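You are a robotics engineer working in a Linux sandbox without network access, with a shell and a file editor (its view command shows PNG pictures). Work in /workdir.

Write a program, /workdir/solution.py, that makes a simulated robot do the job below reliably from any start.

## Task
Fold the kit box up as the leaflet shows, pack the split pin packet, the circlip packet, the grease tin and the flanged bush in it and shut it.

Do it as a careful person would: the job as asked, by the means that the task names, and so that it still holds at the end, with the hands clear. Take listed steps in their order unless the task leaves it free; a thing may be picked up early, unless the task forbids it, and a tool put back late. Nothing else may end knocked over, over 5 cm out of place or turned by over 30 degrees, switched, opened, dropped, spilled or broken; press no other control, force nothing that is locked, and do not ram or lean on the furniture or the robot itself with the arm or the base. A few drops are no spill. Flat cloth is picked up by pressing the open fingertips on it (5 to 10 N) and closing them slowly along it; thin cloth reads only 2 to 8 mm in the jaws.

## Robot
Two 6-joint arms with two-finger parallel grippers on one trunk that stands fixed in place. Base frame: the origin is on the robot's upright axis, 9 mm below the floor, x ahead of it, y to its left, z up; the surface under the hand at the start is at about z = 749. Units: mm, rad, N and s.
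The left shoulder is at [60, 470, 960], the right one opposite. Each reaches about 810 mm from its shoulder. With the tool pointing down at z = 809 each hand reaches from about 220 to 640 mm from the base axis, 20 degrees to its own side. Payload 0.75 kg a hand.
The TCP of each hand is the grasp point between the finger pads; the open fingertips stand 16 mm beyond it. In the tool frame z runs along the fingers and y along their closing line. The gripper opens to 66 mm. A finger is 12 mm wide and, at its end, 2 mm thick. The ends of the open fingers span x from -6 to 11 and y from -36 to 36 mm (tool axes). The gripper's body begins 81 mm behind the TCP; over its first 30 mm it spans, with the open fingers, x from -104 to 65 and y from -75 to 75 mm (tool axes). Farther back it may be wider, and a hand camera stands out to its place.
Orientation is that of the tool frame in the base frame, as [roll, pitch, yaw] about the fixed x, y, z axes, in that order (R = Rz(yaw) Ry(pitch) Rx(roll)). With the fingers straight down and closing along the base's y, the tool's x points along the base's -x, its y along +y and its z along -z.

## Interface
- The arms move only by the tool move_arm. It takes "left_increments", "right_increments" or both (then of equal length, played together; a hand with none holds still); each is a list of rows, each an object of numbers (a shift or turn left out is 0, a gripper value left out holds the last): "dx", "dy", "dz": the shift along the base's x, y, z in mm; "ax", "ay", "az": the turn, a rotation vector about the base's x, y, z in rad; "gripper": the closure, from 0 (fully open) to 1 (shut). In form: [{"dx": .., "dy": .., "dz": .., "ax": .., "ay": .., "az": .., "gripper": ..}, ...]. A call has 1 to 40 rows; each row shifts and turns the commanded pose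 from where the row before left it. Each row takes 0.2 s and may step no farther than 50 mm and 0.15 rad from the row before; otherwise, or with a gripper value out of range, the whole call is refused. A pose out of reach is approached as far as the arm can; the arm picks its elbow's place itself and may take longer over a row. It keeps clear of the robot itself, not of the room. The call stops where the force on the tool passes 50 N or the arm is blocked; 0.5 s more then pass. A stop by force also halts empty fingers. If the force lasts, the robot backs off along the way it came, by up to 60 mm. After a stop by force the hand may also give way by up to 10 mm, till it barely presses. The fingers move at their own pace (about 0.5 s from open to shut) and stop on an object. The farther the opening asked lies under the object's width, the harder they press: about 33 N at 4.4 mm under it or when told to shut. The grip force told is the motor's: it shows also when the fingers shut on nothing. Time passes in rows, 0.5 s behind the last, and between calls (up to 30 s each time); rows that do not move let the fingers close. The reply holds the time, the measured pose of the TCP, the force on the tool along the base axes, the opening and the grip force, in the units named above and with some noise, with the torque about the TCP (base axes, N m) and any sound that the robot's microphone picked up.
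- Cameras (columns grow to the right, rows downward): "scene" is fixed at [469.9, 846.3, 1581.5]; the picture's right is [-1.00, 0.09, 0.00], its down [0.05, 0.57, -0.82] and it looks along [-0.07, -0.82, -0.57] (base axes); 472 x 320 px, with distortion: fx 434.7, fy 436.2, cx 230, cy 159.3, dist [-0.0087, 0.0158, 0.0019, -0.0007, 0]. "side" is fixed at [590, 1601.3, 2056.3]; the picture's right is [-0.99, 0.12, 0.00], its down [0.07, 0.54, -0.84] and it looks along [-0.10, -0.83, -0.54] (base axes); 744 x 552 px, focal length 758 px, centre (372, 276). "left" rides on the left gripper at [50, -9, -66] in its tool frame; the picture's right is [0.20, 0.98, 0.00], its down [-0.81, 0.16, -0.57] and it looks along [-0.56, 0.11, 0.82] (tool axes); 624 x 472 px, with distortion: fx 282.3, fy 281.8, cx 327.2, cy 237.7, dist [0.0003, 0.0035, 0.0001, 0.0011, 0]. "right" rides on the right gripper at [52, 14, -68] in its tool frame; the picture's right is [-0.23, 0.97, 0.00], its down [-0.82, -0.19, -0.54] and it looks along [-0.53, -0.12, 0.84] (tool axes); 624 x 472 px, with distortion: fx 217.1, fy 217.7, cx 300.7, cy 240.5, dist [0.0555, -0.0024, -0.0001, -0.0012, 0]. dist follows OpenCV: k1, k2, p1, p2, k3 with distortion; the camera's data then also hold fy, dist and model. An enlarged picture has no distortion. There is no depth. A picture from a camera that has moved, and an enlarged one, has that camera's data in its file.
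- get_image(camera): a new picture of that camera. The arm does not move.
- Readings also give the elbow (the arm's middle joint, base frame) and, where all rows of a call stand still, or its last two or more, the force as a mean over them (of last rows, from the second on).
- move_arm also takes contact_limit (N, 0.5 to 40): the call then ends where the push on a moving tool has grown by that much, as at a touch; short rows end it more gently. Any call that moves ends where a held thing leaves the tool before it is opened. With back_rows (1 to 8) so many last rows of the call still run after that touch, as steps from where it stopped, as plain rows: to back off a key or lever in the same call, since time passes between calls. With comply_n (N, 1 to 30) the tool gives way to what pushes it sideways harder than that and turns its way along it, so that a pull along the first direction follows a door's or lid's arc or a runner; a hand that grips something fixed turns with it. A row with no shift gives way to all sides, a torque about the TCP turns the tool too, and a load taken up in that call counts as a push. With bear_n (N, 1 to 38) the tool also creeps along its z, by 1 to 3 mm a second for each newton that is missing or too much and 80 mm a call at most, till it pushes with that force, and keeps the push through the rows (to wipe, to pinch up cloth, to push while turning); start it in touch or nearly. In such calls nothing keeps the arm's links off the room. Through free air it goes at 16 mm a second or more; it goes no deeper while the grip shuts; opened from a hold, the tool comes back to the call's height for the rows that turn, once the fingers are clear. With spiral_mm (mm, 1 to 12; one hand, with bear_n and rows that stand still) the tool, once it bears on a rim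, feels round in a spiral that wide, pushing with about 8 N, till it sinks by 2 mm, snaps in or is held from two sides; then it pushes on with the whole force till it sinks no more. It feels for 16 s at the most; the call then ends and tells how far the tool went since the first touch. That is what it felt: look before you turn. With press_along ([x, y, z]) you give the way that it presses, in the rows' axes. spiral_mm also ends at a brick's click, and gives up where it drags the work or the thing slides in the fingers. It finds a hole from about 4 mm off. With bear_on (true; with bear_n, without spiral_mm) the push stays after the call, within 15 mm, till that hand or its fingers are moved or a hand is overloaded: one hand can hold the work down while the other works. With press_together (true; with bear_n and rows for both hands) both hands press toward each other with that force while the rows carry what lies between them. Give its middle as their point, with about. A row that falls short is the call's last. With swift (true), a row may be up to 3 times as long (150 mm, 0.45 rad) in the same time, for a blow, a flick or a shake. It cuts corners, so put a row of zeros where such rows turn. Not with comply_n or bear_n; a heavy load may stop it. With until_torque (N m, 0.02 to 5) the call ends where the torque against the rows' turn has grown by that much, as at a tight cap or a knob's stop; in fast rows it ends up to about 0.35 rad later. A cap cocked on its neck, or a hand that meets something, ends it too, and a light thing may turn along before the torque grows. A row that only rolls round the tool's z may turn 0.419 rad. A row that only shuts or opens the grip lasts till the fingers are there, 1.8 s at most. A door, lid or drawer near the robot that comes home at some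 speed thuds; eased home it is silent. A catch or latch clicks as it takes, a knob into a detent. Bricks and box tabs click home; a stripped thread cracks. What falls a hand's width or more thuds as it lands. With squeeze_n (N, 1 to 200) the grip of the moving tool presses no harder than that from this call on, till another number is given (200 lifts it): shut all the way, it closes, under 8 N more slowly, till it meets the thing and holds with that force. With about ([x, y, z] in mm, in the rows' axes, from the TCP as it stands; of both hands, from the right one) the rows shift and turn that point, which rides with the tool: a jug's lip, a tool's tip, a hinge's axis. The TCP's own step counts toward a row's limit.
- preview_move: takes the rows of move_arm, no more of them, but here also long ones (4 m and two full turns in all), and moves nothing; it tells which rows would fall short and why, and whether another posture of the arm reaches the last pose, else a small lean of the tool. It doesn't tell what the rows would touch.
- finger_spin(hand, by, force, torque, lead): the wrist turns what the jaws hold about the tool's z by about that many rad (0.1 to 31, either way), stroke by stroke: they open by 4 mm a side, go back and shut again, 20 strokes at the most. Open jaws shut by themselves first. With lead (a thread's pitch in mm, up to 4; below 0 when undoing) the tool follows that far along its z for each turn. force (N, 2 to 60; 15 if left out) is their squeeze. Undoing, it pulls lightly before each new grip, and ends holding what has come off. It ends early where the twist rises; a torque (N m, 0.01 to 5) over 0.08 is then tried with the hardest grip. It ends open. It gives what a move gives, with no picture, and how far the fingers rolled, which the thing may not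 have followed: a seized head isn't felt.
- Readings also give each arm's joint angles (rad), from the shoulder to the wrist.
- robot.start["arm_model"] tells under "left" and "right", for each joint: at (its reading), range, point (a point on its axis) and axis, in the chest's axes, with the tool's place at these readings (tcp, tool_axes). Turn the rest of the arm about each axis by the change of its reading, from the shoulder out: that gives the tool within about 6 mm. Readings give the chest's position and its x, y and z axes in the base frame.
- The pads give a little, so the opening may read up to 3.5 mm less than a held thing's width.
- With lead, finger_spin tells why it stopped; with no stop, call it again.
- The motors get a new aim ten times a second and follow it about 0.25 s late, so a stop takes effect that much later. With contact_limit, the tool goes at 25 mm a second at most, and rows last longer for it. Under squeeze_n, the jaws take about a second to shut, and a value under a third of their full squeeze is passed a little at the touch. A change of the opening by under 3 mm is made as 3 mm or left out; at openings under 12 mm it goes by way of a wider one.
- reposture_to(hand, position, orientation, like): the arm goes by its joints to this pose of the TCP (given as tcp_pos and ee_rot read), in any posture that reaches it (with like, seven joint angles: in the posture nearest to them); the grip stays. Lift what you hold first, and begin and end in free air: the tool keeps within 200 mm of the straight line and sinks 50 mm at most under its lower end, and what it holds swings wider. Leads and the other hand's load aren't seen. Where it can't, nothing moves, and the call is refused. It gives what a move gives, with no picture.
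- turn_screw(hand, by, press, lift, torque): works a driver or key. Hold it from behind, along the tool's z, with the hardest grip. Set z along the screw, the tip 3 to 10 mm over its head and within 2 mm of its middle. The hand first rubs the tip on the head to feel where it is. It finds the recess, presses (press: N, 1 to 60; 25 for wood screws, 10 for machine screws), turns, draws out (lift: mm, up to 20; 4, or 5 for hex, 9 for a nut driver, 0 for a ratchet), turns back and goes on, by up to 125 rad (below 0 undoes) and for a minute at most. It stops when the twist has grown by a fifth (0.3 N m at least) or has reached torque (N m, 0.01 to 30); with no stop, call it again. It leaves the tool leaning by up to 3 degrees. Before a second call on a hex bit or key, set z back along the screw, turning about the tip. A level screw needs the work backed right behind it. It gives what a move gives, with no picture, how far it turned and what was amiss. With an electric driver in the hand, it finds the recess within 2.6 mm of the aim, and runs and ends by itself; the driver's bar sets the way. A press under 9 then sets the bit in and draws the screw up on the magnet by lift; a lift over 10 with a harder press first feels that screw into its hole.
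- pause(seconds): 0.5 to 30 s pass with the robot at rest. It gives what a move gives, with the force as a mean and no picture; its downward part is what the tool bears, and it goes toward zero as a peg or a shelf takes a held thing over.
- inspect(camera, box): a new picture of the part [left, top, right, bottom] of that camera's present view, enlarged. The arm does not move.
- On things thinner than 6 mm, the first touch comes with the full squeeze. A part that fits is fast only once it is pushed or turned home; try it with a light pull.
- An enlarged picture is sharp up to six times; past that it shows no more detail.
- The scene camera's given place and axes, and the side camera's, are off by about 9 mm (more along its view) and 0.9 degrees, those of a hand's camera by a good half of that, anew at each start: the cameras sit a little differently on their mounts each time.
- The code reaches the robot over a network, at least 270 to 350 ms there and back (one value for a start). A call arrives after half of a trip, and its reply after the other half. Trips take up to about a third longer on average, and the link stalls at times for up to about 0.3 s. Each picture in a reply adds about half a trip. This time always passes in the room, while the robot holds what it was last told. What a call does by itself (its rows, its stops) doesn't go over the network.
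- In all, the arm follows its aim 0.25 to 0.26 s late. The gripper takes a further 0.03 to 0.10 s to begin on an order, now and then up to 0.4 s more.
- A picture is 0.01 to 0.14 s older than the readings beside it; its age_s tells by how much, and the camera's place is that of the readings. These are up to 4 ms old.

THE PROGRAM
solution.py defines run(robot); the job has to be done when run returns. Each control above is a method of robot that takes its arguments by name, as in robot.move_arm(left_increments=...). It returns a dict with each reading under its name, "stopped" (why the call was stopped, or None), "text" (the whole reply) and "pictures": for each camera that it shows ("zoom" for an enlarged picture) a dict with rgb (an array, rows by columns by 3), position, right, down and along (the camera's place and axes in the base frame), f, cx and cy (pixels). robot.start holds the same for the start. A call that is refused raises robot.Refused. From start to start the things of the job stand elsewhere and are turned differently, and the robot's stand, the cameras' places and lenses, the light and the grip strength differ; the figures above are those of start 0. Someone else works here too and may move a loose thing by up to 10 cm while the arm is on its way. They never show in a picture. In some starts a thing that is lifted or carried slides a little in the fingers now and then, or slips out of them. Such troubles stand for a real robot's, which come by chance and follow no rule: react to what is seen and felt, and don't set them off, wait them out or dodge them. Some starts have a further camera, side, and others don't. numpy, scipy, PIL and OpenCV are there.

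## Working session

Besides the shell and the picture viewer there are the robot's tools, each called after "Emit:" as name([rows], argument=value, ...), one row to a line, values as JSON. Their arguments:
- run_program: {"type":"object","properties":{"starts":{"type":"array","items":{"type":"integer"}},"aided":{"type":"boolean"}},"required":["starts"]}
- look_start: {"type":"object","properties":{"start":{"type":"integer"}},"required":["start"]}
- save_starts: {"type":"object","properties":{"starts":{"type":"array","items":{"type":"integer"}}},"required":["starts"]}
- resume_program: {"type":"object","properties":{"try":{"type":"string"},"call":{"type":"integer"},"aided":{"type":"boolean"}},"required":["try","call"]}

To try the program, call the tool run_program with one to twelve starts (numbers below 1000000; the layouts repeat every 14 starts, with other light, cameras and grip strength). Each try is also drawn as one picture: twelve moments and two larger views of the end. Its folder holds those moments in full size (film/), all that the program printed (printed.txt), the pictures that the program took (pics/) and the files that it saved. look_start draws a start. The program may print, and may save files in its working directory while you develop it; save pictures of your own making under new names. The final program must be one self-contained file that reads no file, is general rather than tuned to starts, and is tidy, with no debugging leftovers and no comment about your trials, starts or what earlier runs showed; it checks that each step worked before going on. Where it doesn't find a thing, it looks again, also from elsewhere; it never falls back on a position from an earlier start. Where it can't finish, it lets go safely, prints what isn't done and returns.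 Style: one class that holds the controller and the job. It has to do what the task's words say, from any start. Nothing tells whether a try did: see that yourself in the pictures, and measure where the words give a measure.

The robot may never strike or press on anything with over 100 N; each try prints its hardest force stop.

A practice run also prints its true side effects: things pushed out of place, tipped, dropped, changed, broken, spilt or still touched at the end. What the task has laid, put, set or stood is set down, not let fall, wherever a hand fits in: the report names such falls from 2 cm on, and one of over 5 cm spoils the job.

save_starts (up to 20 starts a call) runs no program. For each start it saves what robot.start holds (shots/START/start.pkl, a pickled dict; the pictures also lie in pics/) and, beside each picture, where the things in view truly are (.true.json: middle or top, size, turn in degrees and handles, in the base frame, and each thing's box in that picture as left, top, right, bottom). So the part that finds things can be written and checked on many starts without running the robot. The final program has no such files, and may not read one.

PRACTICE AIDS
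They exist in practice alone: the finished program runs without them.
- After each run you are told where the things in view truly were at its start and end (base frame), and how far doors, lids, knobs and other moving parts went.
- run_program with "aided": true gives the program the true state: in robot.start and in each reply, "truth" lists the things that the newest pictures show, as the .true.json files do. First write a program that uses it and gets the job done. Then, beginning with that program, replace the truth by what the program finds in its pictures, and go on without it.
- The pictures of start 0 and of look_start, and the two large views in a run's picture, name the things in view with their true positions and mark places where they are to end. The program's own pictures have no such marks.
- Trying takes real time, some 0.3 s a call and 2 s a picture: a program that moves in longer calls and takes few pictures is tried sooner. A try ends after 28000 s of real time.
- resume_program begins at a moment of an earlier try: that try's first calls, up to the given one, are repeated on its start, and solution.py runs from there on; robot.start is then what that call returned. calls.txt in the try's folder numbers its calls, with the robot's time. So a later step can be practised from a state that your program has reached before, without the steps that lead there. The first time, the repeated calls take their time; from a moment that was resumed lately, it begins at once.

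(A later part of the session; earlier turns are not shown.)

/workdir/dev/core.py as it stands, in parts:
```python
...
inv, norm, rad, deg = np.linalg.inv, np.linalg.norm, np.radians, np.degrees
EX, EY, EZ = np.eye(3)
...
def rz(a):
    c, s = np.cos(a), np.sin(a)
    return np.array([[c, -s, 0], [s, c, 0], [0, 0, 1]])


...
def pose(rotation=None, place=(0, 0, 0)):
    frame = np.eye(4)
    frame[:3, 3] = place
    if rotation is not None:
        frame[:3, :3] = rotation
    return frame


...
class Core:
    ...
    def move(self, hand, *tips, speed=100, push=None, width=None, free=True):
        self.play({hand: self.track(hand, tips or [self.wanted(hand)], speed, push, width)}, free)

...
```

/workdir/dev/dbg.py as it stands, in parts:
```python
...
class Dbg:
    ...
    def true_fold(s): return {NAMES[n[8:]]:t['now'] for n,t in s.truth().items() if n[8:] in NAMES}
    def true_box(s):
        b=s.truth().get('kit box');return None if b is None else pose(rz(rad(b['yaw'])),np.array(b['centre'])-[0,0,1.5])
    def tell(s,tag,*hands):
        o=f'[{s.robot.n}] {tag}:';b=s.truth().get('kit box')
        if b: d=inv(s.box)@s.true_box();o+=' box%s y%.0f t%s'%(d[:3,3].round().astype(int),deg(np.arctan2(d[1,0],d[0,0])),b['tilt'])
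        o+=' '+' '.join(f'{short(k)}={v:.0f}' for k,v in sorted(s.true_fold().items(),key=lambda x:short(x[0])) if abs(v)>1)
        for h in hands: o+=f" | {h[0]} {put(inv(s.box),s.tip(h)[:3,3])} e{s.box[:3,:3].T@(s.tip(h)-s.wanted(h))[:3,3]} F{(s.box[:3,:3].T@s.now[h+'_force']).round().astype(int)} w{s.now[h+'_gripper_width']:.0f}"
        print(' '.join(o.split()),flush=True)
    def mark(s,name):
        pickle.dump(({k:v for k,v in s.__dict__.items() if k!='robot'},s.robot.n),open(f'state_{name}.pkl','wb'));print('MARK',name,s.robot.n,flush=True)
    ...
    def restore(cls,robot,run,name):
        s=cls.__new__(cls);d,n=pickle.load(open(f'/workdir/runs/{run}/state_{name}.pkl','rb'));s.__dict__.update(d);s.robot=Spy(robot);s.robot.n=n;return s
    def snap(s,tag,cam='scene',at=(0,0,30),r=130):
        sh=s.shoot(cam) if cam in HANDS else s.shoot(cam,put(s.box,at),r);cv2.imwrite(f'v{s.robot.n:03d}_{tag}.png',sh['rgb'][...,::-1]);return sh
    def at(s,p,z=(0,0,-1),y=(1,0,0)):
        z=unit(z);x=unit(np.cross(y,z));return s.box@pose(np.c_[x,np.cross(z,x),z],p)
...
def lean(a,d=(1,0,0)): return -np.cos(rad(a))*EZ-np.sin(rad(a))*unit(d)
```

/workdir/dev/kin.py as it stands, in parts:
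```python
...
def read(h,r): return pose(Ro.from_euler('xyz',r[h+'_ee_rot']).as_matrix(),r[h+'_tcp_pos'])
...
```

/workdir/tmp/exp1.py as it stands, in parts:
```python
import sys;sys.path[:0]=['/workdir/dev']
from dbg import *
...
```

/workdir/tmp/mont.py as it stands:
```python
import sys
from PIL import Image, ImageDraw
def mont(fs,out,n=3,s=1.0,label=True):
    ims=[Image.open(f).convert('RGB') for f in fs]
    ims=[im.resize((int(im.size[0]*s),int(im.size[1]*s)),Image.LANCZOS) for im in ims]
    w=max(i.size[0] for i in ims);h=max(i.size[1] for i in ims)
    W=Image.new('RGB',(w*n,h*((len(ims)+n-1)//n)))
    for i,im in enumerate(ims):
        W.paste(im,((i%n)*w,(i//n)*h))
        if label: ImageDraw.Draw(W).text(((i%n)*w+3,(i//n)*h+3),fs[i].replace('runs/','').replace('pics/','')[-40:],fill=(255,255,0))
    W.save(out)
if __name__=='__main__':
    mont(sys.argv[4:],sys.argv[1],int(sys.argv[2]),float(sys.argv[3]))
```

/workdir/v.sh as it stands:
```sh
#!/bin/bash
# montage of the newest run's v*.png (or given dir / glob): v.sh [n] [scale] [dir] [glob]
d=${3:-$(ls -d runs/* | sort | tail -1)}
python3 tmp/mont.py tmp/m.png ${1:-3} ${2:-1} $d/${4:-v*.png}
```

```bash
cd /workdir && cat > solution.py <<'E'
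import sys;sys.path[:0]=['/workdir/dev']
from dbg import *
class X(Dbg,Core): pass
@guarded
def run(robot):
    s=X.restore(robot,'015_start2','down');R,L='right','left'
    Y=(-1,0,0);off=pose(place=(-5,3,-1))
    def span(a,w,z=4.5,x=91): return s.at((x+w/2*np.cos(rad(a)),0,z+w/2*np.sin(rad(a))),lean(-a),Y)
    def rebox():
        d=inv(s.box)@s.true_box()@off;s.box=s.box@pose(rz(np.arctan2(d[1,0],d[0,0])),d[:3,3]*[1,1,0])
    s.move(R,span(-2.5,64),speed=10,width=56,push=(0,0,-16))
    for a,w in ((10,56),(20,56),(30,56),(40,53),(50,53)):
        s.move(R,span(a,57,x=94.5),speed=15,width=w);s.tell((a,s.now['right_grasp_force']),R)
    s.move(R,span(50,66,z=8,x=94.5),speed=20,width=66,push=(0,0,0),free=False);s.tell('open',R)
    s.move(R,span(50,66,z=40,x=65),speed=50);s.tell('off');rebox();s.mark('raised')
    a0=s.true_fold()['side',1];assert a0>25
    def grip(a,r,t=None): return s.at((101.5+r*np.cos(rad(a)),0,3+r*np.sin(rad(a))),lean(90-a if t is None else t),Y)
    s.move(R,grip(70,90,15));s.move(R,grip(a0,20,15),speed=40);s.tell('round',R)
    s.squeeze=15
    s.move(R,grip(45,24,15),grip(60,27,15),grip(75,28),speed=8,width=(35,15,0),free=False);s.tell('pinch',R);s.snap('a',R);s.mark('pinch')
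    assert s.true_fold()['side',1]>55
    def check(a): s.move(R,width=40,free=False);s.move(R,free=False);s.tell('  let go')
    check(75)
    s.move(R,width=0,free=False);s.move(R,grip(90,28),speed=20,free=False);s.tell(90,R);check(90)
    s.move(R,width=0,free=False);s.robot.pause(seconds=20);s.tell('held',R);check(90)
    s.robot.pause(seconds=20);s.tell('waited')
    s.move(R,width=0,free=False);s.move(R,grip(110,28),speed=20,free=False);s.tell(110,R);check(110)
    s.move(R,grip(90,28),speed=20);s.move(R,width=0,free=False);s.move(R,free=False);s.mark('up')
    for h in (30,60,100):
        s.move(R,grip(90,28+h),speed=40,free=False);s.tell(f'lift {h}',R)
    s.snap('b','scene',(0,50,0),300)
E
```

```text
(no output)
```

Emit:
resume_program(try="015_start2", call=83, aided=true)

```text
start 2: the program ran to its end; ended at 174 s after 8 calls; force stops 0; side effects: none; picture: runs/018_start2/film.png
truly, at the start (base frame, mm): kit box middle [290.0, -85.0, 749.0], turned -145.0 degrees; split pin packet middle [535.0, 150.0, 761.0], turned 52.0 degrees; kit box inside top [291.0, -86.0, 751.0], turned -145.0 degrees; circlip packet middle [494.0, 91.0, 761.0], turned -48.0 degrees; grease tin middle [477.0, 223.0, 760.0], turned 92.0 degrees; flanged bush middle [405.0, 114.0, 760.0], turned 146.0 degrees; kit box back wall middle [345.0, -164.0, 749.0], turned to -0.0 degrees (shut 90.0, open 0.0); kit box left side middle [393.0, -12.0, 749.0], turned to 0.0 degrees (shut 90.0, open 0.0); kit box left back ear middle [448.0, -91.0, 749.0], turned to 0.0 degrees (shut 90.0, open 0.0); kit box front wall middle [234.0, -6.0, 749.0], turned to -0.0 degrees (shut 90.0, open 0.0); kit box left front ear middle [337.0, 67.0, 749.0], turned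 to -0.0 degrees (shut 90.0, open 0.0); kit box wall top middle [218.0, 17.0, 749.0], turned to -0.0 degrees (shut 90.0, open 0.0); kit box lid middle [397.0, -238.0, 749.0], turned to -0.0 degrees (shut 90.0, open 0.0); kit box right side middle [186.0, -157.0, 749.0], turned to 0.0 degrees (shut 90.0, open 0.0); kit box right back ear middle [242.0, -236.0, 749.0], turned to 0.0 degrees (shut 90.0, open 0.0); kit box left lid wing middle [494.0, -174.0, 749.0], turned to 0.0 degrees (shut 90.0, open 0.0)
truly, at the end (base frame, mm): kit box middle [383.0, -120.0, 749.0], turned -132.0 degrees; split pin packet middle [535.0, 150.0, 761.0], turned 52.0 degrees; kit box inside top [384.0, -121.0, 751.0], turned -132.0 degrees; circlip packet middle [494.0, 91.0, 761.0], turned -48.0 degrees; grease tin middle [477.0, 223.0, 760.0], turned 92.0 degrees; flanged bush middle [405.0, 114.0, 760.0], turned 146.0 degrees; kit box right side middle [298.0, -213.0, 754.0], turned to 10.5 degrees (shut 90.0, open 0.0); kit box right back ear middle [369.0, -278.0, 754.0], turned to -0.1 degrees (shut 90.0, open 0.0); kit box right front ear middle [226.0, -148.0, 754.0], turned to -0.1 degrees (shut 90.0, open 0.0); kit box back wall middle [454.0, -185.0, 749.0], turned to -0.2 degrees (shut 90.0, open 0.0); kit box front wall middle [312.0, -56.0, 750.0], turned to 0.7 degrees (shut 90.0, open 0.0); kit box wall top middle [291.0, -37.0, 750.0], turned to 0.3 degrees (shut 90.0, open 0.0); kit box inner wall middle [271.0, -18.0, 750.0], turned to 0.2 degrees (shut 90.0, open 0.0); kit box right lid wing middle [446.0, -334.0, 749.0], turned to 0.0 degrees (shut 90.0, open 0.0); kit box lid middle [521.0, -246.0, 749.0], turned to 0.1 degrees (shut 90.0, open 0.0); kit box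 left side middle [468.0, -27.0, 749.0], turned to 0.0 degrees (shut 90.0, open 0.0)
truly, parts that move: kit box back wall turns from 90 (shut) to 0 (open) degrees: -0 at the start, -0.6 to -0 on the way, -0.2 at the end; kit box left side turns from 90 (shut) to 0 (open) degrees: 0 at the start, 0 to 0 on the way, 0 at the end; kit box left back ear turns from 90 (shut) to 0 (open) degrees: 0 at the start, 0 to 0 on the way, 0 at the end; kit box front wall turns from 90 (shut) to 0 (open) degrees: -0 at the start, -0 to 0.7 on the way, 0.7 at the end; kit box left front ear turns from 90 (shut) to 0 (open) degrees: -0 at the start, -0 to -0 on the way, 0 at the end; kit box wall top turns from 90 (shut) to 0 (open) degrees: -0 at the start, -0 to 0.3 on the way, 0.3 at the end; kit box lid turns from 90 (shut) to 0 (open) degrees: -0 at the start, -0 to 0.1 on the way, 0.1 at the end; kit box right side turns from 90 (shut) to 0 (open) degrees: 0 at the start, 0 to 26.3 on the way, 10.5 at the end
[85] (10, 4.9): box[ 5 -6 1] y1 t0 Rs=14 | r [121.8 0.3 9.3] e[-0.8 0.3 -0.2] F[ 3 1 15] w57
[86] (20, 1.9): box[ 5 -6 1] y1 t0 Rs=26 | r [120.1 0.6 14.1] e[-1.2 0.6 -0.1] F[ 4 0 14] w56
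[87] (30, 0.1): box[ 5 -6 1] y1 t0 Rs=11 | r [117. 0.4 18.1] e[-2.2 0.4 -0.6] F[ 5 1 15] w54
[88] (40, 0.2): box[ 5 -6 1] y1 t0 Rs=11 | r [113.8 0.6 22. ] e[-2.5 0.6 -0.9] F[ 6 0 16] w54
[89] (50, 0.0): box[ 5 -6 1] y1 t0 Rs=11 | r [110.2 0.5 25.5] e[-2.6 0.5 -0.9] F[ 7 0 18] w53
[90] open: box[ 5 -8 5] y1 t1 Rs=11 | r [114.2 -0.3 35. ] e[-1.6 -0.3 1.7] F[-3 1 -4] w66
[91] off: box[-11 -8 1] y1 t0 Rs=10
MARK raised 91
ERROR AssertionError() [('run', 16)]
```

```bash
cd /workdir && python3 - <<'E'
s=open('solution.py').read()
a=s.index("    s.move(R,span(-2.5,64),speed=10,width=56");b=s.index("    s.move(R,span(50,66,z=8")
s=s[:a]+'''    s.move(R,span(-2.5,64),speed=10,push=(0,0,-18));s.squeeze=8
    s.move(R,width=0);s.tell((0,s.now['right_grasp_force']),R)
    for a in (20,50):
        s.move(R,span(a-15,57,x=94.5),span(a,57-a/15,x=94.5),speed=30);s.tell((a,s.now['right_grasp_force']),R)
    assert s.true_fold()['side',1]>40
'''+s[b:]
open('solution.py','w').write(s)
E
```

```text
(no output)
```

Emit:
resume_program(try="015_start2", call=83, aided=true)

```text
start 2: the program ran to its end; ended at 186 s after 10 calls; force stops 0; side effects: kit box right side is still touched; picture: runs/019_start2/film.png
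truly, at the start (base frame, mm): kit box middle [290.0, -85.0, 749.0], turned -145.0 degrees; split pin packet middle [535.0, 150.0, 761.0], turned 52.0 degrees; kit box inside top [291.0, -86.0, 751.0], turned -145.0 degrees; circlip packet middle [494.0, 91.0, 761.0], turned -48.0 degrees; grease tin middle [477.0, 223.0, 760.0], turned 92.0 degrees; flanged bush middle [405.0, 114.0, 760.0], turned 146.0 degrees; kit box back wall middle [345.0, -164.0, 749.0], turned to -0.0 degrees (shut 90.0, open 0.0); kit box left side middle [393.0, -12.0, 749.0], turned to 0.0 degrees (shut 90.0, open 0.0); kit box left back ear middle [448.0, -91.0, 749.0], turned to 0.0 degrees (shut 90.0, open 0.0); kit box front wall middle [234.0, -6.0, 749.0], turned to -0.0 degrees (shut 90.0, open 0.0); kit box left front ear middle [337.0, 67.0, 749.0], turned to -0.0 degrees (shut 90.0, open 0.0); kit box wall top middle [218.0, 17.0, 749.0], turned to -0.0 degrees (shut 90.0, open 0.0); kit box lid middle [397.0, -238.0, 749.0], turned to -0.0 degrees (shut 90.0, open 0.0); kit box right side middle [186.0, -157.0, 749.0], turned to 0.0 degrees (shut 90.0, open 0.0); kit box right back ear middle [242.0, -236.0, 749.0], turned to 0.0 degrees (shut 90.0, open 0.0); kit box left lid wing middle [494.0, -174.0, 749.0], turned to 0.0 degrees (shut 90.0, open 0.0)
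truly, at the end (base frame, mm): kit box middle [395.0, -108.0, 749.0], turned -133.0 degrees; split pin packet middle [540.0, 161.0, 761.0], turned 54.0 degrees; kit box inside top [396.0, -110.0, 751.0], turned -133.0 degrees; circlip packet middle [501.0, 101.0, 761.0], turned -46.0 degrees; grease tin middle [479.0, 233.0, 760.0], turned 95.0 degrees; flanged bush middle [411.0, 121.0, 760.0], turned 148.0 degrees; kit box right side middle [316.0, -194.0, 769.0], turned to 54.2 degrees (shut 90.0, open 0.0); kit box right back ear middle [387.0, -258.0, 769.0], turned to -0.0 degrees (shut 90.0, open 0.0); kit box right front ear middle [245.0, -128.0, 769.0], turned to -0.1 degrees (shut 90.0, open 0.0); kit box back wall middle [466.0, -174.0, 749.0], turned to 0.0 degrees (shut 90.0, open 0.0); kit box front wall middle [324.0, -43.0, 749.0], turned to 0.3 degrees (shut 90.0, open 0.0); kit box wall top middle [303.0, -24.0, 750.0], turned to 0.2 degrees (shut 90.0, open 0.0); kit box right lid wing middle [457.0, -322.0, 749.0], turned to 0.1 degrees (shut 90.0, open 0.0); kit box inner wall middle [283.0, -6.0, 750.0], turned to 0.1 degrees (shut 90.0, open 0.0); kit box lid middle [533.0, -235.0, 749.0], turned to -0.0 degrees (shut 90.0, open 0.0); kit box left side middle [480.0, -16.0, 749.0], turned to 0.4 degrees (shut 90.0, open 0.0)
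truly, parts that move: kit box back wall turns from 90 (shut) to 0 (open) degrees: -0 at the start, -0.8 to -0 on the way, 0 at the end; kit box left side turns from 90 (shut) to 0 (open) degrees: 0 at the start, 0 to 0.4 on the way, 0.4 at the end; kit box left back ear turns from 90 (shut) to 0 (open) degrees: 0 at the start, 0 to 0 on the way, 0 at the end; kit box front wall turns from 90 (shut) to 0 (open) degrees: -0 at the start, -0 to 0.4 on the way, 0.3 at the end; kit box left front ear turns from 90 (shut) to 0 (open) degrees: -0 at the start, -0 to -0 on the way, -0 at the end; kit box wall top turns from 90 (shut) to 0 (open) degrees: -0 at the start, -0 to 0.2 on the way, 0.2 at the end; kit box lid turns from 90 (shut) to 0 (open) degrees: -0 at the start, -0 to 0.1 on the way, -0 at the end; kit box right side turns from 90 (shut) to 0 (open) degrees: 0 at the start, 0 to 62.2 on the way, 54.2 at the end
[85] (0, 5.9): box[ 6 -6 1] y1 t0 | r [122.7 0.7 3. ] e[-0.3 0.7 -0.1] F[ 4 0 23] w61
[86] (20, 8.1): box[ 6 -6 1] y1 t0 Rs=27 | r [119.3 0.5 14.4] e[-1.4 0.5 0.4] F[ 7 0 18] w58
[87] (50, 6.6): box[ 5 -6 1] y1 t0 Rs=62 | r [109.2 0.4 25.2] e[-2.5 0.4 0.1] F[ 9 1 22] w52
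[88] open: box[ 8 -7 5] y1 t1 Rs=28 | r [115.1 0.3 34.9] e[-0.6 0.3 1.7] F[-5 1 -3] w66
[89] off: box[-9 -8 1] y1 t0 Rs=28
MARK raised 89
[91] round: box[ 5 -3 1] y0 t0 Rs=28 | r [118.9 0.1 11.3] e[-0.3 0.1 -1. ] F[2 0 0] w66
[92] pinch: box[-13 -2 1] y-1 t0 Rs=54 | r [106.8 0.4 30.4] e[-2. 0.4 0.3] F[5 0 8] w6
MARK pinch 93
ERROR AssertionError() [('run', 23)]
```

```bash
cd /workdir && cp solution.py tmp/exp2.py && cat > solution.py <<'E'
import sys;sys.path[:0]=['/workdir/dev']
from dbg import *
class X(Dbg,Core): pass
@guarded
def run(robot):
    s=X.restore(robot,'019_start2','raised');R,L='right','left'
    s.now=s.robot.pause(seconds=2);s.tell('wait',R);s.snap('a',R);s.snap('b','scene',(60,0,20),70)
    if 'side' in s.fixed: s.snap('c','side',(60,0,20),90)
    for k in range(5):
        s.now=s.robot.move_arm(right_increments=[dict(dz=2)]*3);s.tell('up',R)
        if k==1:s.snap('d',R);s.snap('e','scene',(60,0,20),70)
E
```

```text
(no output)
```

Emit:
resume_program(try="019_start2", call=88, aided=true)

```text
start 2: the program ran to its end; ended at 185 s after 11 calls; force stops 0; side effects: none; picture: runs/020_start2/film.png
truly, at the start (base frame, mm): kit box middle [290.0, -85.0, 749.0], turned -145.0 degrees; split pin packet middle [535.0, 150.0, 761.0], turned 52.0 degrees; kit box inside top [291.0, -86.0, 751.0], turned -145.0 degrees; circlip packet middle [494.0, 91.0, 761.0], turned -48.0 degrees; grease tin middle [477.0, 223.0, 760.0], turned 92.0 degrees; flanged bush middle [405.0, 114.0, 760.0], turned 146.0 degrees; kit box back wall middle [345.0, -164.0, 749.0], turned to -0.0 degrees (shut 90.0, open 0.0); kit box left side middle [393.0, -12.0, 749.0], turned to 0.0 degrees (shut 90.0, open 0.0); kit box left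 back ear middle [448.0, -91.0, 749.0], turned to 0.0 degrees (shut 90.0, open 0.0); kit box front wall middle [234.0, -6.0, 749.0], turned to -0.0 degrees (shut 90.0, open 0.0); kit box left front ear middle [337.0, 67.0, 749.0], turned to -0.0 degrees (shut 90.0, open 0.0); kit box wall top middle [218.0, 17.0, 749.0], turned to -0.0 degrees (shut 90.0, open 0.0); kit box lid middle [397.0, -238.0, 749.0], turned to -0.0 degrees (shut 90.0, open 0.0); kit box right side middle [186.0, -157.0, 749.0], turned to 0.0 degrees (shut 90.0, open 0.0); kit box right back ear middle [242.0, -236.0, 749.0], turned to 0.0 degrees (shut 90.0, open 0.0); kit box left lid wing middle [494.0, -174.0, 749.0], turned to 0.0 degrees (shut 90.0, open 0.0)
truly, at the end (base frame, mm): kit box middle [371.0, -134.0, 749.0], turned -132.0 degrees; split pin packet middle [535.0, 150.0, 761.0], turned 52.0 degrees; kit box inside top [372.0, -136.0, 751.0], turned -132.0 degrees; circlip packet middle [494.0, 91.0, 761.0], turned -48.0 degrees; grease tin middle [477.0, 223.0, 760.0], turned 92.0 degrees; flanged bush middle [405.0, 114.0, 760.0], turned 146.0 degrees; kit box right side middle [288.0, -226.0, 761.0], turned to 27.8 degrees (shut 90.0, open 0.0); kit box right back ear middle [359.0, -290.0, 761.0], turned to -0.1 degrees (shut 90.0, open 0.0); kit box right front ear middle [216.0, -160.0, 761.0], turned to -0.1 degrees (shut 90.0, open 0.0); kit box back wall middle [442.0, -199.0, 749.0], turned to -0.1 degrees (shut 90.0, open 0.0); kit box front wall middle [300.0, -70.0, 749.0], turned to 0.4 degrees (shut 90.0, open 0.0); kit box wall top middle [279.0, -51.0, 750.0], turned to -0.0 degrees (shut 90.0, open 0.0); kit box right lid wing middle [435.0, -348.0, 749.0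], turned to 0.0 degrees (shut 90.0, open 0.0); kit box inner wall middle [259.0, -33.0, 750.0], turned to -0.0 degrees (shut 90.0, open 0.0); kit box lid middle [510.0, -260.0, 749.0], turned to 0.1 degrees (shut 90.0, open 0.0); kit box left side middle [456.0, -41.0, 749.0], turned to 0.1 degrees (shut 90.0, open 0.0)
truly, parts that move: kit box back wall turns from 90 (shut) to 0 (open) degrees: -0 at the start, -0.8 to -0 on the way, -0.1 at the end; kit box left side turns from 90 (shut) to 0 (open) degrees: 0 at the start, 0 to 0.1 on the way, 0.1 at the end; kit box left back ear turns from 90 (shut) to 0 (open) degrees: 0 at the start, 0 to 0 on the way, 0 at the end; kit box front wall turns from 90 (shut) to 0 (open) degrees: -0 at the start, -0 to 0.4 on the way, 0.4 at the end; kit box left front ear turns from 90 (shut) to 0 (open) degrees: -0 at the start, -0 to -0 on the way, -0 at the end; kit box wall top turns from 90 (shut) to 0 (open) degrees: -0 at the start, -0 to -0 on the way, -0 at the end; kit box lid turns from 90 (shut) to 0 (open) degrees: -0 at the start, -0 to 0.1 on the way, 0.1 at the end; kit box right side turns from 90 (shut) to 0 (open) degrees: 0 at the start, 0 to 62.2 on the way, 27.8 at the end
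[90] wait: box[22 -2 5] y0 t1 Rs=28 | r [129.6 3.2 35. ] e[ 28.9 -0.2 -30.3] F[-4 -1 -3] w66
[94] up: box[22 -2 8] y0 t2 Rs=28 | r [129.4 3.3 40.6] e[ 28.6 -0.2 -24.7] F[-4 1 -4] w66
[95] up: box[21 -2 12] y0 t4 Rs=28 | r [128.7 3.3 46.7] e[ 28. -0.2 -18.6] F[-4 0 -3] w66
[98] up: box[22 -2 1] y0 t0 Rs=28 | r [128.6 3.3 53.8] e[ 27.8 -0.1 -11.5] F[-5 1 -2] w66
[99] up: box[22 -2 1] y0 t0 Rs=28 | r [128.4 3.1 59.9] e[27.7 -0.4 -5.4] F[-4 0 -2] w66
[100] up: box[22 -2 1] y0 t0 Rs=28 | r [128.4 3.4 65. ] e[27.6 -0.1 -0.3] F[-3 0 -2] w66
```

```bash
cd /workdir && ./v.sh 2 1
```

```text
(no output)
```

View /workdir/tmp/m.png

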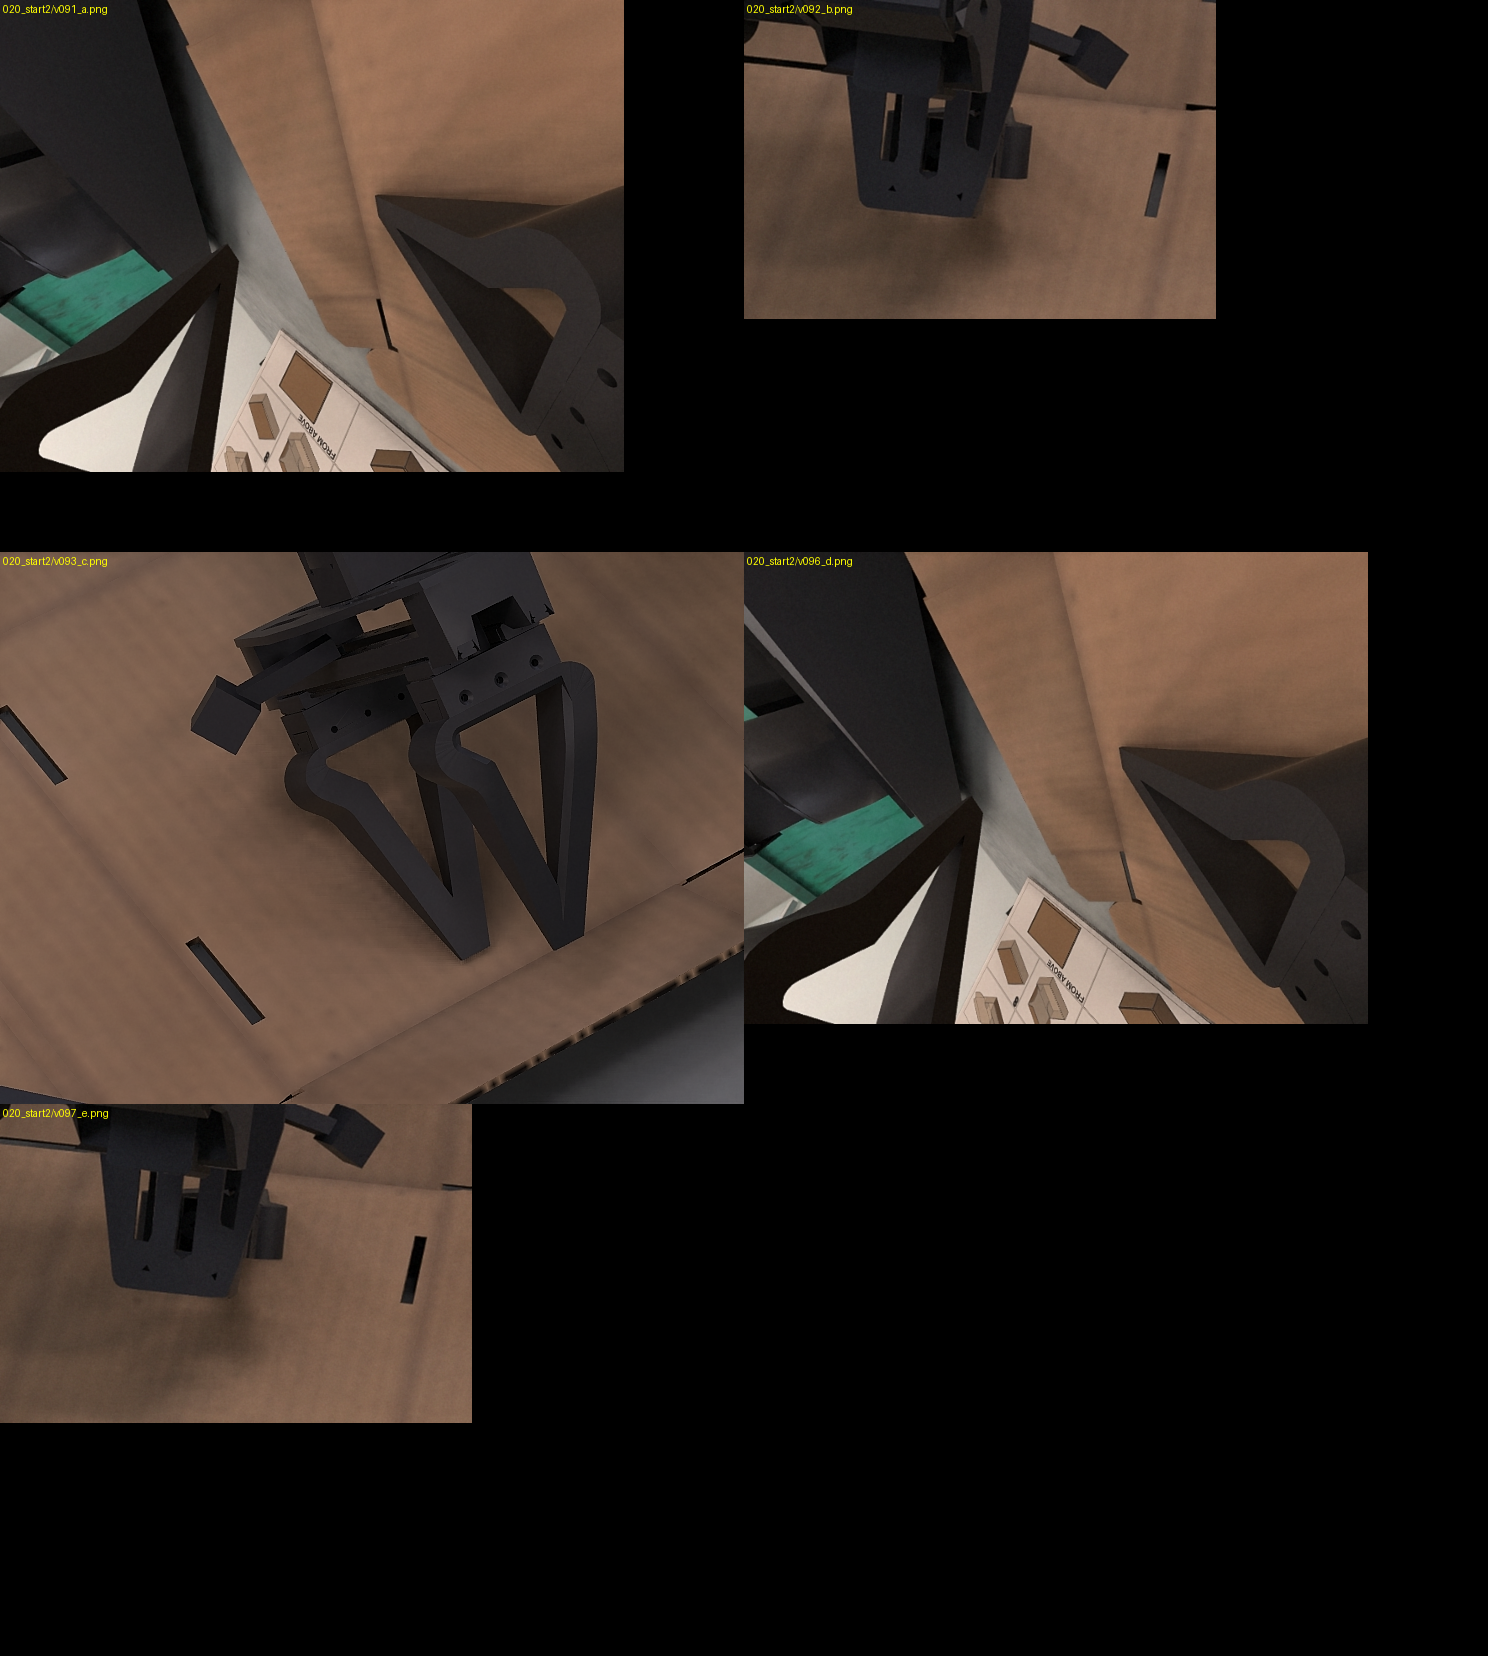

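```bash
cd /workdir
cat > solution.py <<'E'
import sys;sys.path[:0]=['/workdir/dev']
from dbg import *
class X(Dbg,Core): pass
@guarded
def run(robot):
    s=X.restore(robot,'015_start2','down');R,L='right','left'
    Y=(-1,0,0);off=pose(place=(-5,3,-1))
    def span(a,w,z=4.5,x=91): return s.at((x+w/2*np.cos(rad(a)),0,z+w/2*np.sin(rad(a))),lean(-a),Y)
    def rebox():
        d=inv(s.box)@s.true_box()@off;s.box=s.box@pose(rz(np.arctan2(d[1,0],d[0,0])),d[:3,3]*[1,1,0])
    s.move(R,span(-2.5,64),speed=10,push=(0,0,-15));s.squeeze=8
    s.move(R,width=0)
    s.move(R,*[span(a,59-a/8,x=92) for a in (10,20,30,40,50)],speed=30);s.tell((50,s.now['right_grasp_force']),R)
    s.move(R,span(50,66,x=92),speed=20,width=66,push=(0,0,-3));s.tell('open',R)
    s.move(R,*[span(a,66,x=92) for a in (40,30,20)],speed=30);s.tell('back',R)
    s.move(R,span(20,66,z=12,x=92),speed=20,push=(0,0,0));s.tell('off',R);rebox();s.mark('raised')
    a0=s.true_fold()['side',1];assert a0>22
    def grip(a,r,t=None): return s.at((101.5+r*np.cos(rad(a)),0,3+r*np.sin(rad(a))),lean(90-a if t is None else t),Y)
    def bend(a,t,e=14):
        g=rad(90-a-t);w=e*np.tan(g)+3/np.cos(g);z=lean(t);n=np.cross(EY,z)
        return s.at(np.array([101.5+49*np.cos(rad(a)),0,3+49*np.sin(rad(a))])+e*z+n*(w/2-1),z,Y),w
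    s.move(R,span(0,66,z=12,x=92));s.move(R,bend(a0,10)[0],speed=40,width=40);s.tell('round',R)
    s.squeeze=12
    A=(a0,38,50,62,72,80);s.move(R,*[bend(a,10)[0] for a in A],speed=8,width=[bend(a,10)[1]-5 for a in A],free=False);s.tell('pinch',R);s.mark('pinch')
    assert s.true_fold()['side',1]>55
    def check(a): s.move(R,width=66,free=False);s.move(R,free=False);s.tell('  let go')
    s.move(R,grip(90,35),speed=20,free=False);s.tell(90,R)
    s.move(R,grip(115,35),grip(140,35),speed=20,free=False);s.tell(140,R)
    s.move(R,grip(115,35),grip(90,35),speed=20,free=False,width=66);s.tell('let go',R);s.snap('a',R)
    s.move(R,grip(90,25),speed=20);s.move(R,width=0,free=False);s.robot.pause(seconds=30);s.tell('held',R);check(90)
    s.robot.pause(seconds=20);s.tell('waited')
    s.move(R,width=0,free=False);s.move(R,free=False);s.mark('up')
    for h in (30,60,100):
        s.move(R,grip(90,28+h),speed=40,free=False);s.tell(f'lift {h}',R)
E
```

```text
(no output)
```

Emit:
resume_program(try="015_start2", call=83, aided=true)

```text
start 2: the program ran to its end; ended at 185 s after 9 calls; force stops 0; side effects: kit box right side is still touched; picture: runs/021_start2/film.png
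truly, at the start (base frame, mm): kit box middle [290.0, -85.0, 749.0], turned -145.0 degrees; split pin packet middle [535.0, 150.0, 761.0], turned 52.0 degrees; kit box inside top [291.0, -86.0, 751.0], turned -145.0 degrees; circlip packet middle [494.0, 91.0, 761.0], turned -48.0 degrees; grease tin middle [477.0, 223.0, 760.0], turned 92.0 degrees; flanged bush middle [405.0, 114.0, 760.0], turned 146.0 degrees; kit box back wall middle [345.0, -164.0, 749.0], turned to -0.0 degrees (shut 90.0, open 0.0); kit box left side middle [393.0, -12.0, 749.0], turned to 0.0 degrees (shut 90.0, open 0.0); kit box left back ear middle [448.0, -91.0, 749.0], turned to 0.0 degrees (shut 90.0, open 0.0); kit box front wall middle [234.0, -6.0, 749.0], turned to -0.0 degrees (shut 90.0, open 0.0); kit box left front ear middle [337.0, 67.0, 749.0], turned to -0.0 degrees (shut 90.0, open 0.0); kit box wall top middle [218.0, 17.0, 749.0], turned to -0.0 degrees (shut 90.0, open 0.0); kit box lid middle [397.0, -238.0, 749.0], turned to -0.0 degrees (shut 90.0, open 0.0); kit box right side middle [186.0, -157.0, 749.0], turned to 0.0 degrees (shut 90.0, open 0.0); kit box right back ear middle [242.0, -236.0, 749.0], turned to 0.0 degrees (shut 90.0, open 0.0); kit box left lid wing middle [494.0, -174.0, 749.0], turned to 0.0 degrees (shut 90.0, open 0.0)
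truly, at the end (base frame, mm): kit box middle [386.0, -118.0, 753.0], turned -133.0 degrees; split pin packet middle [535.0, 150.0, 761.0], turned 52.0 degrees; kit box inside top [388.0, -119.0, 754.0], turned -133.0 degrees; circlip packet middle [494.0, 91.0, 761.0], turned -48.0 degrees; grease tin middle [477.0, 223.0, 760.0], turned 92.0 degrees; flanged bush middle [405.0, 114.0, 760.0], turned 146.0 degrees; kit box right side middle [307.0, -203.0, 775.0], turned to 50.7 degrees (shut 90.0, open 0.0); kit box right back ear middle [377.0, -268.0, 775.0], turned to 0.0 degrees (shut 90.0, open 0.0); kit box right front ear middle [236.0, -136.0, 775.0], turned to 0.0 degrees (shut 90.0, open 0.0); kit box back wall middle [457.0, -183.0, 753.0], turned to 0.0 degrees (shut 90.0, open 0.0); kit box front wall middle [316.0, -52.0, 753.0], turned to 0.1 degrees (shut 90.0, open 0.0); kit box wall top middle [296.0, -33.0, 753.0], turned to -0.0 degrees (shut 90.0, open 0.0); kit box right lid wing middle [447.0, -332.0, 756.0], turned to 0.0 degrees (shut 90.0, open 0.0); kit box inner wall middle [275.0, -14.0, 753.0], turned to -0.0 degrees (shut 90.0, open 0.0); kit box lid middle [524.0, -245.0, 753.0], turned to -0.0 degrees (shut 90.0, open 0.0); kit box left side middle [472.0, -25.0, 750.0], turned to 0.7 degrees (shut 90.0, open 0.0)
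truly, parts that move: kit box back wall turns from 90 (shut) to 0 (open) degrees: -0 at the start, -0 to -0 on the way, 0 at the end; kit box left side turns from 90 (shut) to 0 (open) degrees: 0 at the start, 0 to 0.7 on the way, 0.7 at the end; kit box left back ear turns from 90 (shut) to 0 (open) degrees: 0 at the start, 0 to 0 on the way, 0 at the end; kit box front wall turns from 90 (shut) to 0 (open) degrees: -0 at the start, -0 to 0.1 on the way, 0.1 at the end; kit box left front ear turns from 90 (shut) to 0 (open) degrees: -0 at the start, -0 to -0 on the way, -0 at the end; kit box wall top turns from 90 (shut) to 0 (open) degrees: -0 at the start, -0 to -0 on the way, -0 at the end; kit box lid turns from 90 (shut) to 0 (open) degrees: -0 at the start, -0 to -0 on the way, -0 at the end; kit box right side turns from 90 (shut) to 0 (open) degrees: 0 at the start, 0 to 62.1 on the way, 50.7 at the end
[86] (50, 5.2): box[ 5 -6 1] y1 t0 Rs=62 | r [108.1 0.5 25.3] e[-0.9 0.5 0.6] F[10 1 20] w52
[87] open: box[ 3 -6 1] y1 t0 Rs=28 | r [110.9 0.5 30.3] e[-2.3 0.5 0.5] F[-6 0 0] w66
[88] back: box[ 4 -8 1] y1 t0 Rs=28 | r [122. -1. 16.2] e[-1.1 -1. 0.4] F[-3 0 1] w66
[89] off: box[ 4 -8 1] y1 t0 Rs=28 | r [123.3 -0.9 24. ] e[ 0.3 -0.9 0.8] F[-2 1 -1] w66
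MARK raised 89
[91] round: box[ 5 -3 1] y0 t0 Rs=28 | r [132.2 0.6 13.3] e[ 0.1 0.6 -0.8] F[-3 0 -2] w42
[92] pinch: box[-13 -2 5] y-1 t2 Rs=51 | r [108.2 -0.2 37.4] e[ 1.1 -0.2 -0.1] F[ 3 -1 1] w8
MARK pinch 92
ERROR AssertionError() [('run', 25)]
```

```bash
cd /workdir && python3 - <<'E'
s=open('solution.py').read()
a=s.index("    s.move(R,span(-2.5,64),speed=10");b=s.index("    a0=s.true_fold")
s=s[:a]+s[b:]
s=s.replace("'015_start2','down'","'021_start2','raised'").replace('s.squeeze=12','s.squeeze=30').replace('e=14','e=17')
open('solution.py','w').write(s)
E
```

```text
(no output)
```

Emit:
resume_program(try="021_start2", call=89, aided=true)

```text
start 2: the program ran to its end; ended at 264 s after 18 calls; force stops 0; side effects: kit box right side is still touched; picture: runs/022_start2/film.png
truly, at the start (base frame, mm): kit box middle [290.0, -85.0, 749.0], turned -145.0 degrees; split pin packet middle [535.0, 150.0, 761.0], turned 52.0 degrees; kit box inside top [291.0, -86.0, 751.0], turned -145.0 degrees; circlip packet middle [494.0, 91.0, 761.0], turned -48.0 degrees; grease tin middle [477.0, 223.0, 760.0], turned 92.0 degrees; flanged bush middle [405.0, 114.0, 760.0], turned 146.0 degrees; kit box back wall middle [345.0, -164.0, 749.0], turned to -0.0 degrees (shut 90.0, open 0.0); kit box left side middle [393.0, -12.0, 749.0], turned to 0.0 degrees (shut 90.0, open 0.0); kit box left back ear middle [448.0, -91.0, 749.0], turned to 0.0 degrees (shut 90.0, open 0.0); kit box front wall middle [234.0, -6.0, 749.0], turned to -0.0 degrees (shut 90.0, open 0.0); kit box left front ear middle [337.0, 67.0, 749.0], turned to -0.0 degrees (shut 90.0, open 0.0); kit box wall top middle [218.0, 17.0, 749.0], turned to -0.0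 degrees (shut 90.0, open 0.0); kit box lid middle [397.0, -238.0, 749.0], turned to -0.0 degrees (shut 90.0, open 0.0); kit box right side middle [186.0, -157.0, 749.0], turned to 0.0 degrees (shut 90.0, open 0.0); kit box right back ear middle [242.0, -236.0, 749.0], turned to 0.0 degrees (shut 90.0, open 0.0); kit box left lid wing middle [494.0, -174.0, 749.0], turned to 0.0 degrees (shut 90.0, open 0.0)
truly, at the end (base frame, mm): kit box middle [367.0, -137.0, 810.0], turned -133.0 degrees; split pin packet middle [535.0, 150.0, 761.0], turned 52.0 degrees; kit box inside top [369.0, -138.0, 811.0], turned -133.0 degrees; circlip packet middle [494.0, 92.0, 761.0], turned -48.0 degrees; grease tin middle [477.0, 223.0, 760.0], turned 92.0 degrees; flanged bush middle [405.0, 114.0, 760.0], turned 146.0 degrees; kit box right side middle [304.0, -205.0, 876.0], turned to 65.8 degrees (shut 90.0, open 0.0); kit box right back ear middle [374.0, -271.0, 876.0], turned to -1.1 degrees (shut 90.0, open 0.0); kit box right front ear middle [232.0, -140.0, 876.0], turned to -1.1 degrees (shut 90.0, open 0.0); kit box back wall middle [438.0, -203.0, 810.0], turned to -0.8 degrees (shut 90.0, open 0.0); kit box front wall middle [296.0, -72.0, 810.0], turned to 0.0 degrees (shut 90.0, open 0.0); kit box wall top middle [276.0, -53.0, 810.0], turned to -0.0 degrees (shut 90.0, open 0.0); kit box right lid wing middle [435.0, -344.0, 856.0], turned to 0.1 degrees (shut 90.0, open 0.0); kit box inner wall middle [256.0, -34.0, 810.0], turned to 0.0 degrees (shut 90.0, open 0.0); kit box lid middle [504.0, -265.0, 809.0], turned to 0.0 degrees (shut 90.0, open 0.0); kit box left side middle [445.0, -52.0, 759.0], turned to 1.0 degrees (shut 90.0, open 0.0)
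truly, parts that move: kit box back wall turns from 90 (shut) to 0 (open) degrees: -0 at the start, -0.8 to 0.2 on the way, -0.8 at the end; kit box left side turns from 90 (shut) to 0 (open) degrees: 0 at the start, 0 to 1.1 on the way, 1 at the end; kit box left back ear turns from 90 (shut) to 0 (open) degrees: 0 at the start, 0 to 0 on the way, 0 at the end; kit box front wall turns from 90 (shut) to 0 (open) degrees: -0 at the start, -0 to 0.1 on the way, 0 at the end; kit box left front ear turns from 90 (shut) to 0 (open) degrees: -0 at the start, -0 to -0 on the way, -0 at the end; kit box wall top turns from 90 (shut) to 0 (open) degrees: -0 at the start, -0 to -0 on the way, -0 at the end; kit box lid turns from 90 (shut) to 0 (open) degrees: -0 at the start, -0 to -0 on the way, 0 at the end; kit box right side turns from 90 (shut) to 0 (open) degrees: 0 at the start, 0 to 136.8 on the way, 65.8 at the end
[91] round: box[ 5 -3 1] y0 t0 Rs=28 | r [129.5 -0.1 11.3] e[-0.2 -0.1 -0.1] F[-1 0 -2] w42
[92] pinch: box[ 3 -2 1] y-1 t0 Rs=78 | r [106.3 0. 33.5] e[-0.3 0. -1.1] F[ 3 -1 1] w2
MARK pinch 92
[93] 90: box[ 3 -2 3] y-1 t1 Rs=88 | r [101. 0.3 37.5] e[-0.5 0.3 -0.5] F[2 1 0] w2
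[94] 140: box[-1 -1 3] y-1 t1 Ls=1 Rbe=-2 Rfe=-2 Rs=137 | r [73.8 0.4 27.1] e[-0.9 0.4 1.6] F[4 1 2] w2
[95] let go: box[-14 -1 1] y-1 t0 Rbe=-1 Rfe=-1 Rs=70 | r [101.6 -0.5 37.9] e[ 0.1 -0.5 -0.1] F[-3 0 -2] w66
[99] held: box[ 2 -3 1] y0 t0 Rbe=-1 Rfe=-1 Rs=89 | r [100. 0.2 29.3] e[-1.5 0.2 1.3] F[-1 -1 7] w2
[101] let go: box[ 2 -3 1] y0 t0 Rbe=-1 Rfe=-1 Rs=70
[102] waited: box[ 2 -3 1] y0 t0 Rbe=-1 Rfe=-1 Rs=70
MARK up 104
[105] lift 30: box[ 4 -3 20] y-1 t8 Rbe=-1 Rfe=-1 Rs=82 | r [100.9 0.1 60.4] e[-0.6 0.1 -0.6] F[ 0 0 -3] w2
[106] lift 60: box[ 7 -2 38] y-1 t14 Rbe=-1 Rfe=-1 Rs=75 | r [101. 0.1 90.2] e[-0.5 0.1 -0.8] F[ 0 1 -3] w2
[107] lift 100: box[13 -3 62] y-1 t24 Rbe=-1 Rfe=-1 Rs=66 | r [101.9 -0.6 130.1] e[ 0.4 -0.6 -0.9] F[ 0 0 -3] w2
```

```bash
cd /workdir
cat > solution.py <<'E'
import sys;sys.path[:0]=['/workdir/dev']
from dbg import *
class X(Dbg,Core): pass
@guarded
def run(robot):
    s=X.restore(robot,'022_start2','up');R,L='right','left'
    Y=(-1,0,0);off=pose(place=(-5,3,-1))
    def tq(): print('   torque',(s.box[:3,:3].T@s.now['right_wrist_torque']*1000).round())
    def grip(a,r,t=None,w=3):
        z=lean(90-a if t is None else t);n=np.cross(EY,z)
        return s.at(np.array((101.5+r*np.cos(rad(a)),0,3+r*np.sin(rad(a))))+n*(w-3)/2,z,Y)
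    s.move(R,grip(70,31),speed=20,free=False);s.move(R,grip(75,31),speed=20,free=False);tq()
    s.move(R,grip(90,30),grip(115,30),grip(135,30),speed=20,free=False);s.tell(135,R);tq()
    s.move(R,grip(135,30,-40,12),grip(135,30,-20,22),grip(135,30,5,34),speed=20,width=(12,22,34),free=False);s.tell('un',R)
    s.move(R,grip(150,30,5,34),grip(165,30,8,34),speed=20,free=False);s.tell(165,R)
    s.move(R,grip(175,30,8,34),speed=20,push=(0,0,-10));s.tell(175,R)
    s.move(R,grip(180,30,8,34),speed=20,push=(0,0,-25));s.tell(180,R);s.snap('a','side',(90,0,20),130)
    s.move(R,grip(150,30,8,50),grip(120,35,8,66),grip(90,70,8,66),speed=20,width=66,push=(0,0,0));s.tell('up',R);s.mark('b')
E
```

```text
(no output)
```

Emit:
resume_program(try="022_start2", call=104, aided=true)

```text
start 2: the program ran to its end; ended at 281 s after 9 calls; force stops 0; side effects: none; picture: runs/023_start2/film.png
truly, at the start (base frame, mm): kit box middle [290.0, -85.0, 749.0], turned -145.0 degrees; split pin packet middle [535.0, 150.0, 761.0], turned 52.0 degrees; kit box inside top [291.0, -86.0, 751.0], turned -145.0 degrees; circlip packet middle [494.0, 91.0, 761.0], turned -48.0 degrees; grease tin middle [477.0, 223.0, 760.0], turned 92.0 degrees; flanged bush middle [405.0, 114.0, 760.0], turned 146.0 degrees; kit box back wall middle [345.0, -164.0, 749.0], turned to -0.0 degrees (shut 90.0, open 0.0); kit box left side middle [393.0, -12.0, 749.0], turned to 0.0 degrees (shut 90.0, open 0.0); kit box left back ear middle [448.0, -91.0, 749.0], turned to 0.0 degrees (shut 90.0, open 0.0); kit box front wall middle [234.0, -6.0, 749.0], turned to -0.0 degrees (shut 90.0, open 0.0); kit box left front ear middle [337.0, 67.0, 749.0], turned to -0.0 degrees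 (shut 90.0, open 0.0); kit box wall top middle [218.0, 17.0, 749.0], turned to -0.0 degrees (shut 90.0, open 0.0); kit box lid middle [397.0, -238.0, 749.0], turned to -0.0 degrees (shut 90.0, open 0.0); kit box right side middle [186.0, -157.0, 749.0], turned to 0.0 degrees (shut 90.0, open 0.0); kit box right back ear middle [242.0, -236.0, 749.0], turned to 0.0 degrees (shut 90.0, open 0.0); kit box left lid wing middle [494.0, -174.0, 749.0], turned to 0.0 degrees (shut 90.0, open 0.0)
truly, at the end (base frame, mm): kit box middle [395.0, -110.0, 749.0], turned -132.0 degrees; split pin packet middle [538.0, 161.0, 761.0], turned 54.0 degrees; kit box inside top [397.0, -111.0, 751.0], turned -132.0 degrees; circlip packet middle [499.0, 101.0, 761.0], turned -45.0 degrees; grease tin middle [477.0, 232.0, 760.0], turned 95.0 degrees; flanged bush middle [409.0, 120.0, 760.0], turned 148.0 degrees; kit box right side middle [322.0, -191.0, 773.0], turned to 72.4 degrees (shut 90.0, open 0.0); kit box right back ear middle [393.0, -255.0, 772.0], turned to -1.1 degrees (shut 90.0, open 0.0); kit box right front ear middle [250.0, -125.0, 773.0], turned to -1.1 degrees (shut 90.0, open 0.0); kit box back wall middle [467.0, -175.0, 749.0], turned to -0.0 degrees (shut 90.0, open 0.0); kit box front wall middle [324.0, -45.0, 749.0], turned to 0.1 degrees (shut 90.0, open 0.0); kit box wall top middle [303.0, -26.0, 749.0], turned to -0.0 degrees (shut 90.0, open 0.0); kit box inner wall middle [283.0, -8.0, 749.0], turned to -0.0 degrees (shut 90.0, open 0.0); kit box right lid wing middle [458.0, -323.0, 749.0], turned to 0.1 degrees (shut 90.0, open 0.0); kit box lid middle [534.0, -236.0, 749.0], turned to 0.0 degrees (shut 90.0, open 0.0); kit box left side middle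 [480.0, -17.0, 749.0], turned to 0.3 degrees (shut 90.0, open 0.0)
truly, parts that move: kit box back wall turns from 90 (shut) to 0 (open) degrees: -0 at the start, -0.3 to 0.2 on the way, -0 at the end; kit box left side turns from 90 (shut) to 0 (open) degrees: 0 at the start, 0 to 1.1 on the way, 0.3 at the end; kit box left back ear turns from 90 (shut) to 0 (open) degrees: 0 at the start, 0 to 0 on the way, 0 at the end; kit box front wall turns from 90 (shut) to 0 (open) degrees: -0 at the start, -0 to 0.3 on the way, 0.1 at the end; kit box left front ear turns from 90 (shut) to 0 (open) degrees: -0 at the start, -0 to -0 on the way, -0 at the end; kit box wall top turns from 90 (shut) to 0 (open) degrees: -0 at the start, -0 to -0 on the way, -0 at the end; kit box lid turns from 90 (shut) to 0 (open) degrees: -0 at the start, -0 to -0 on the way, 0 at the end; kit box right side turns from 90 (shut) to 0 (open) degrees: 0 at the start, 0 to 136.8 on the way, 72.4 at the end
   torque [-52.  88.  20.]
[107] 135: box[-1 -3 3] y0 t1 Rbe=-1 Rfe=-1 Rs=133 | r [79.3 0.6 24.9] e[-1. 0.6 0.7] F[5 0 2] w2
   torque [-13. 149. -20.]
[108] un: box[-16 -2 1] y-1 t0 Rbe=-1 Rfe=-1 Rs=92 | r [65.4 0.4 25.1] e[ 0.6 0.4 -0.4] F[-1 0 0] w34
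[109] 165: box[-25 -1 1] y0 t0 Rbe=-1 Rfe=-1 Rs=82 | r [57.6 1. 12.2] e[ 0.5 1. -0.7] F[1 0 2] w34
[110] 175: box[-25 -1 1] y0 t0 Rbe=-1 Rfe=-1 Rs=74 | r [59.1 0.8 3.7] e[ 2.8 0.8 -4.1] F[3 0 8] w34
[111] 180: box[-25 -1 1] y0 t0 Rbe=-1 Rfe=-1 Rs=74 | r [58.8 1.2 3.7] e[ 2.7 1.2 -1.5] F[ 5 0 34] w34
[113] up: box[-25 -1 1] y0 t0 Rbe=-1 Rfe=-1 Rs=72 | r [70.2 1.4 76.3] e[-0.1 1.4 -1.1] F[-2 0 -2] w66
MARK b 113
```

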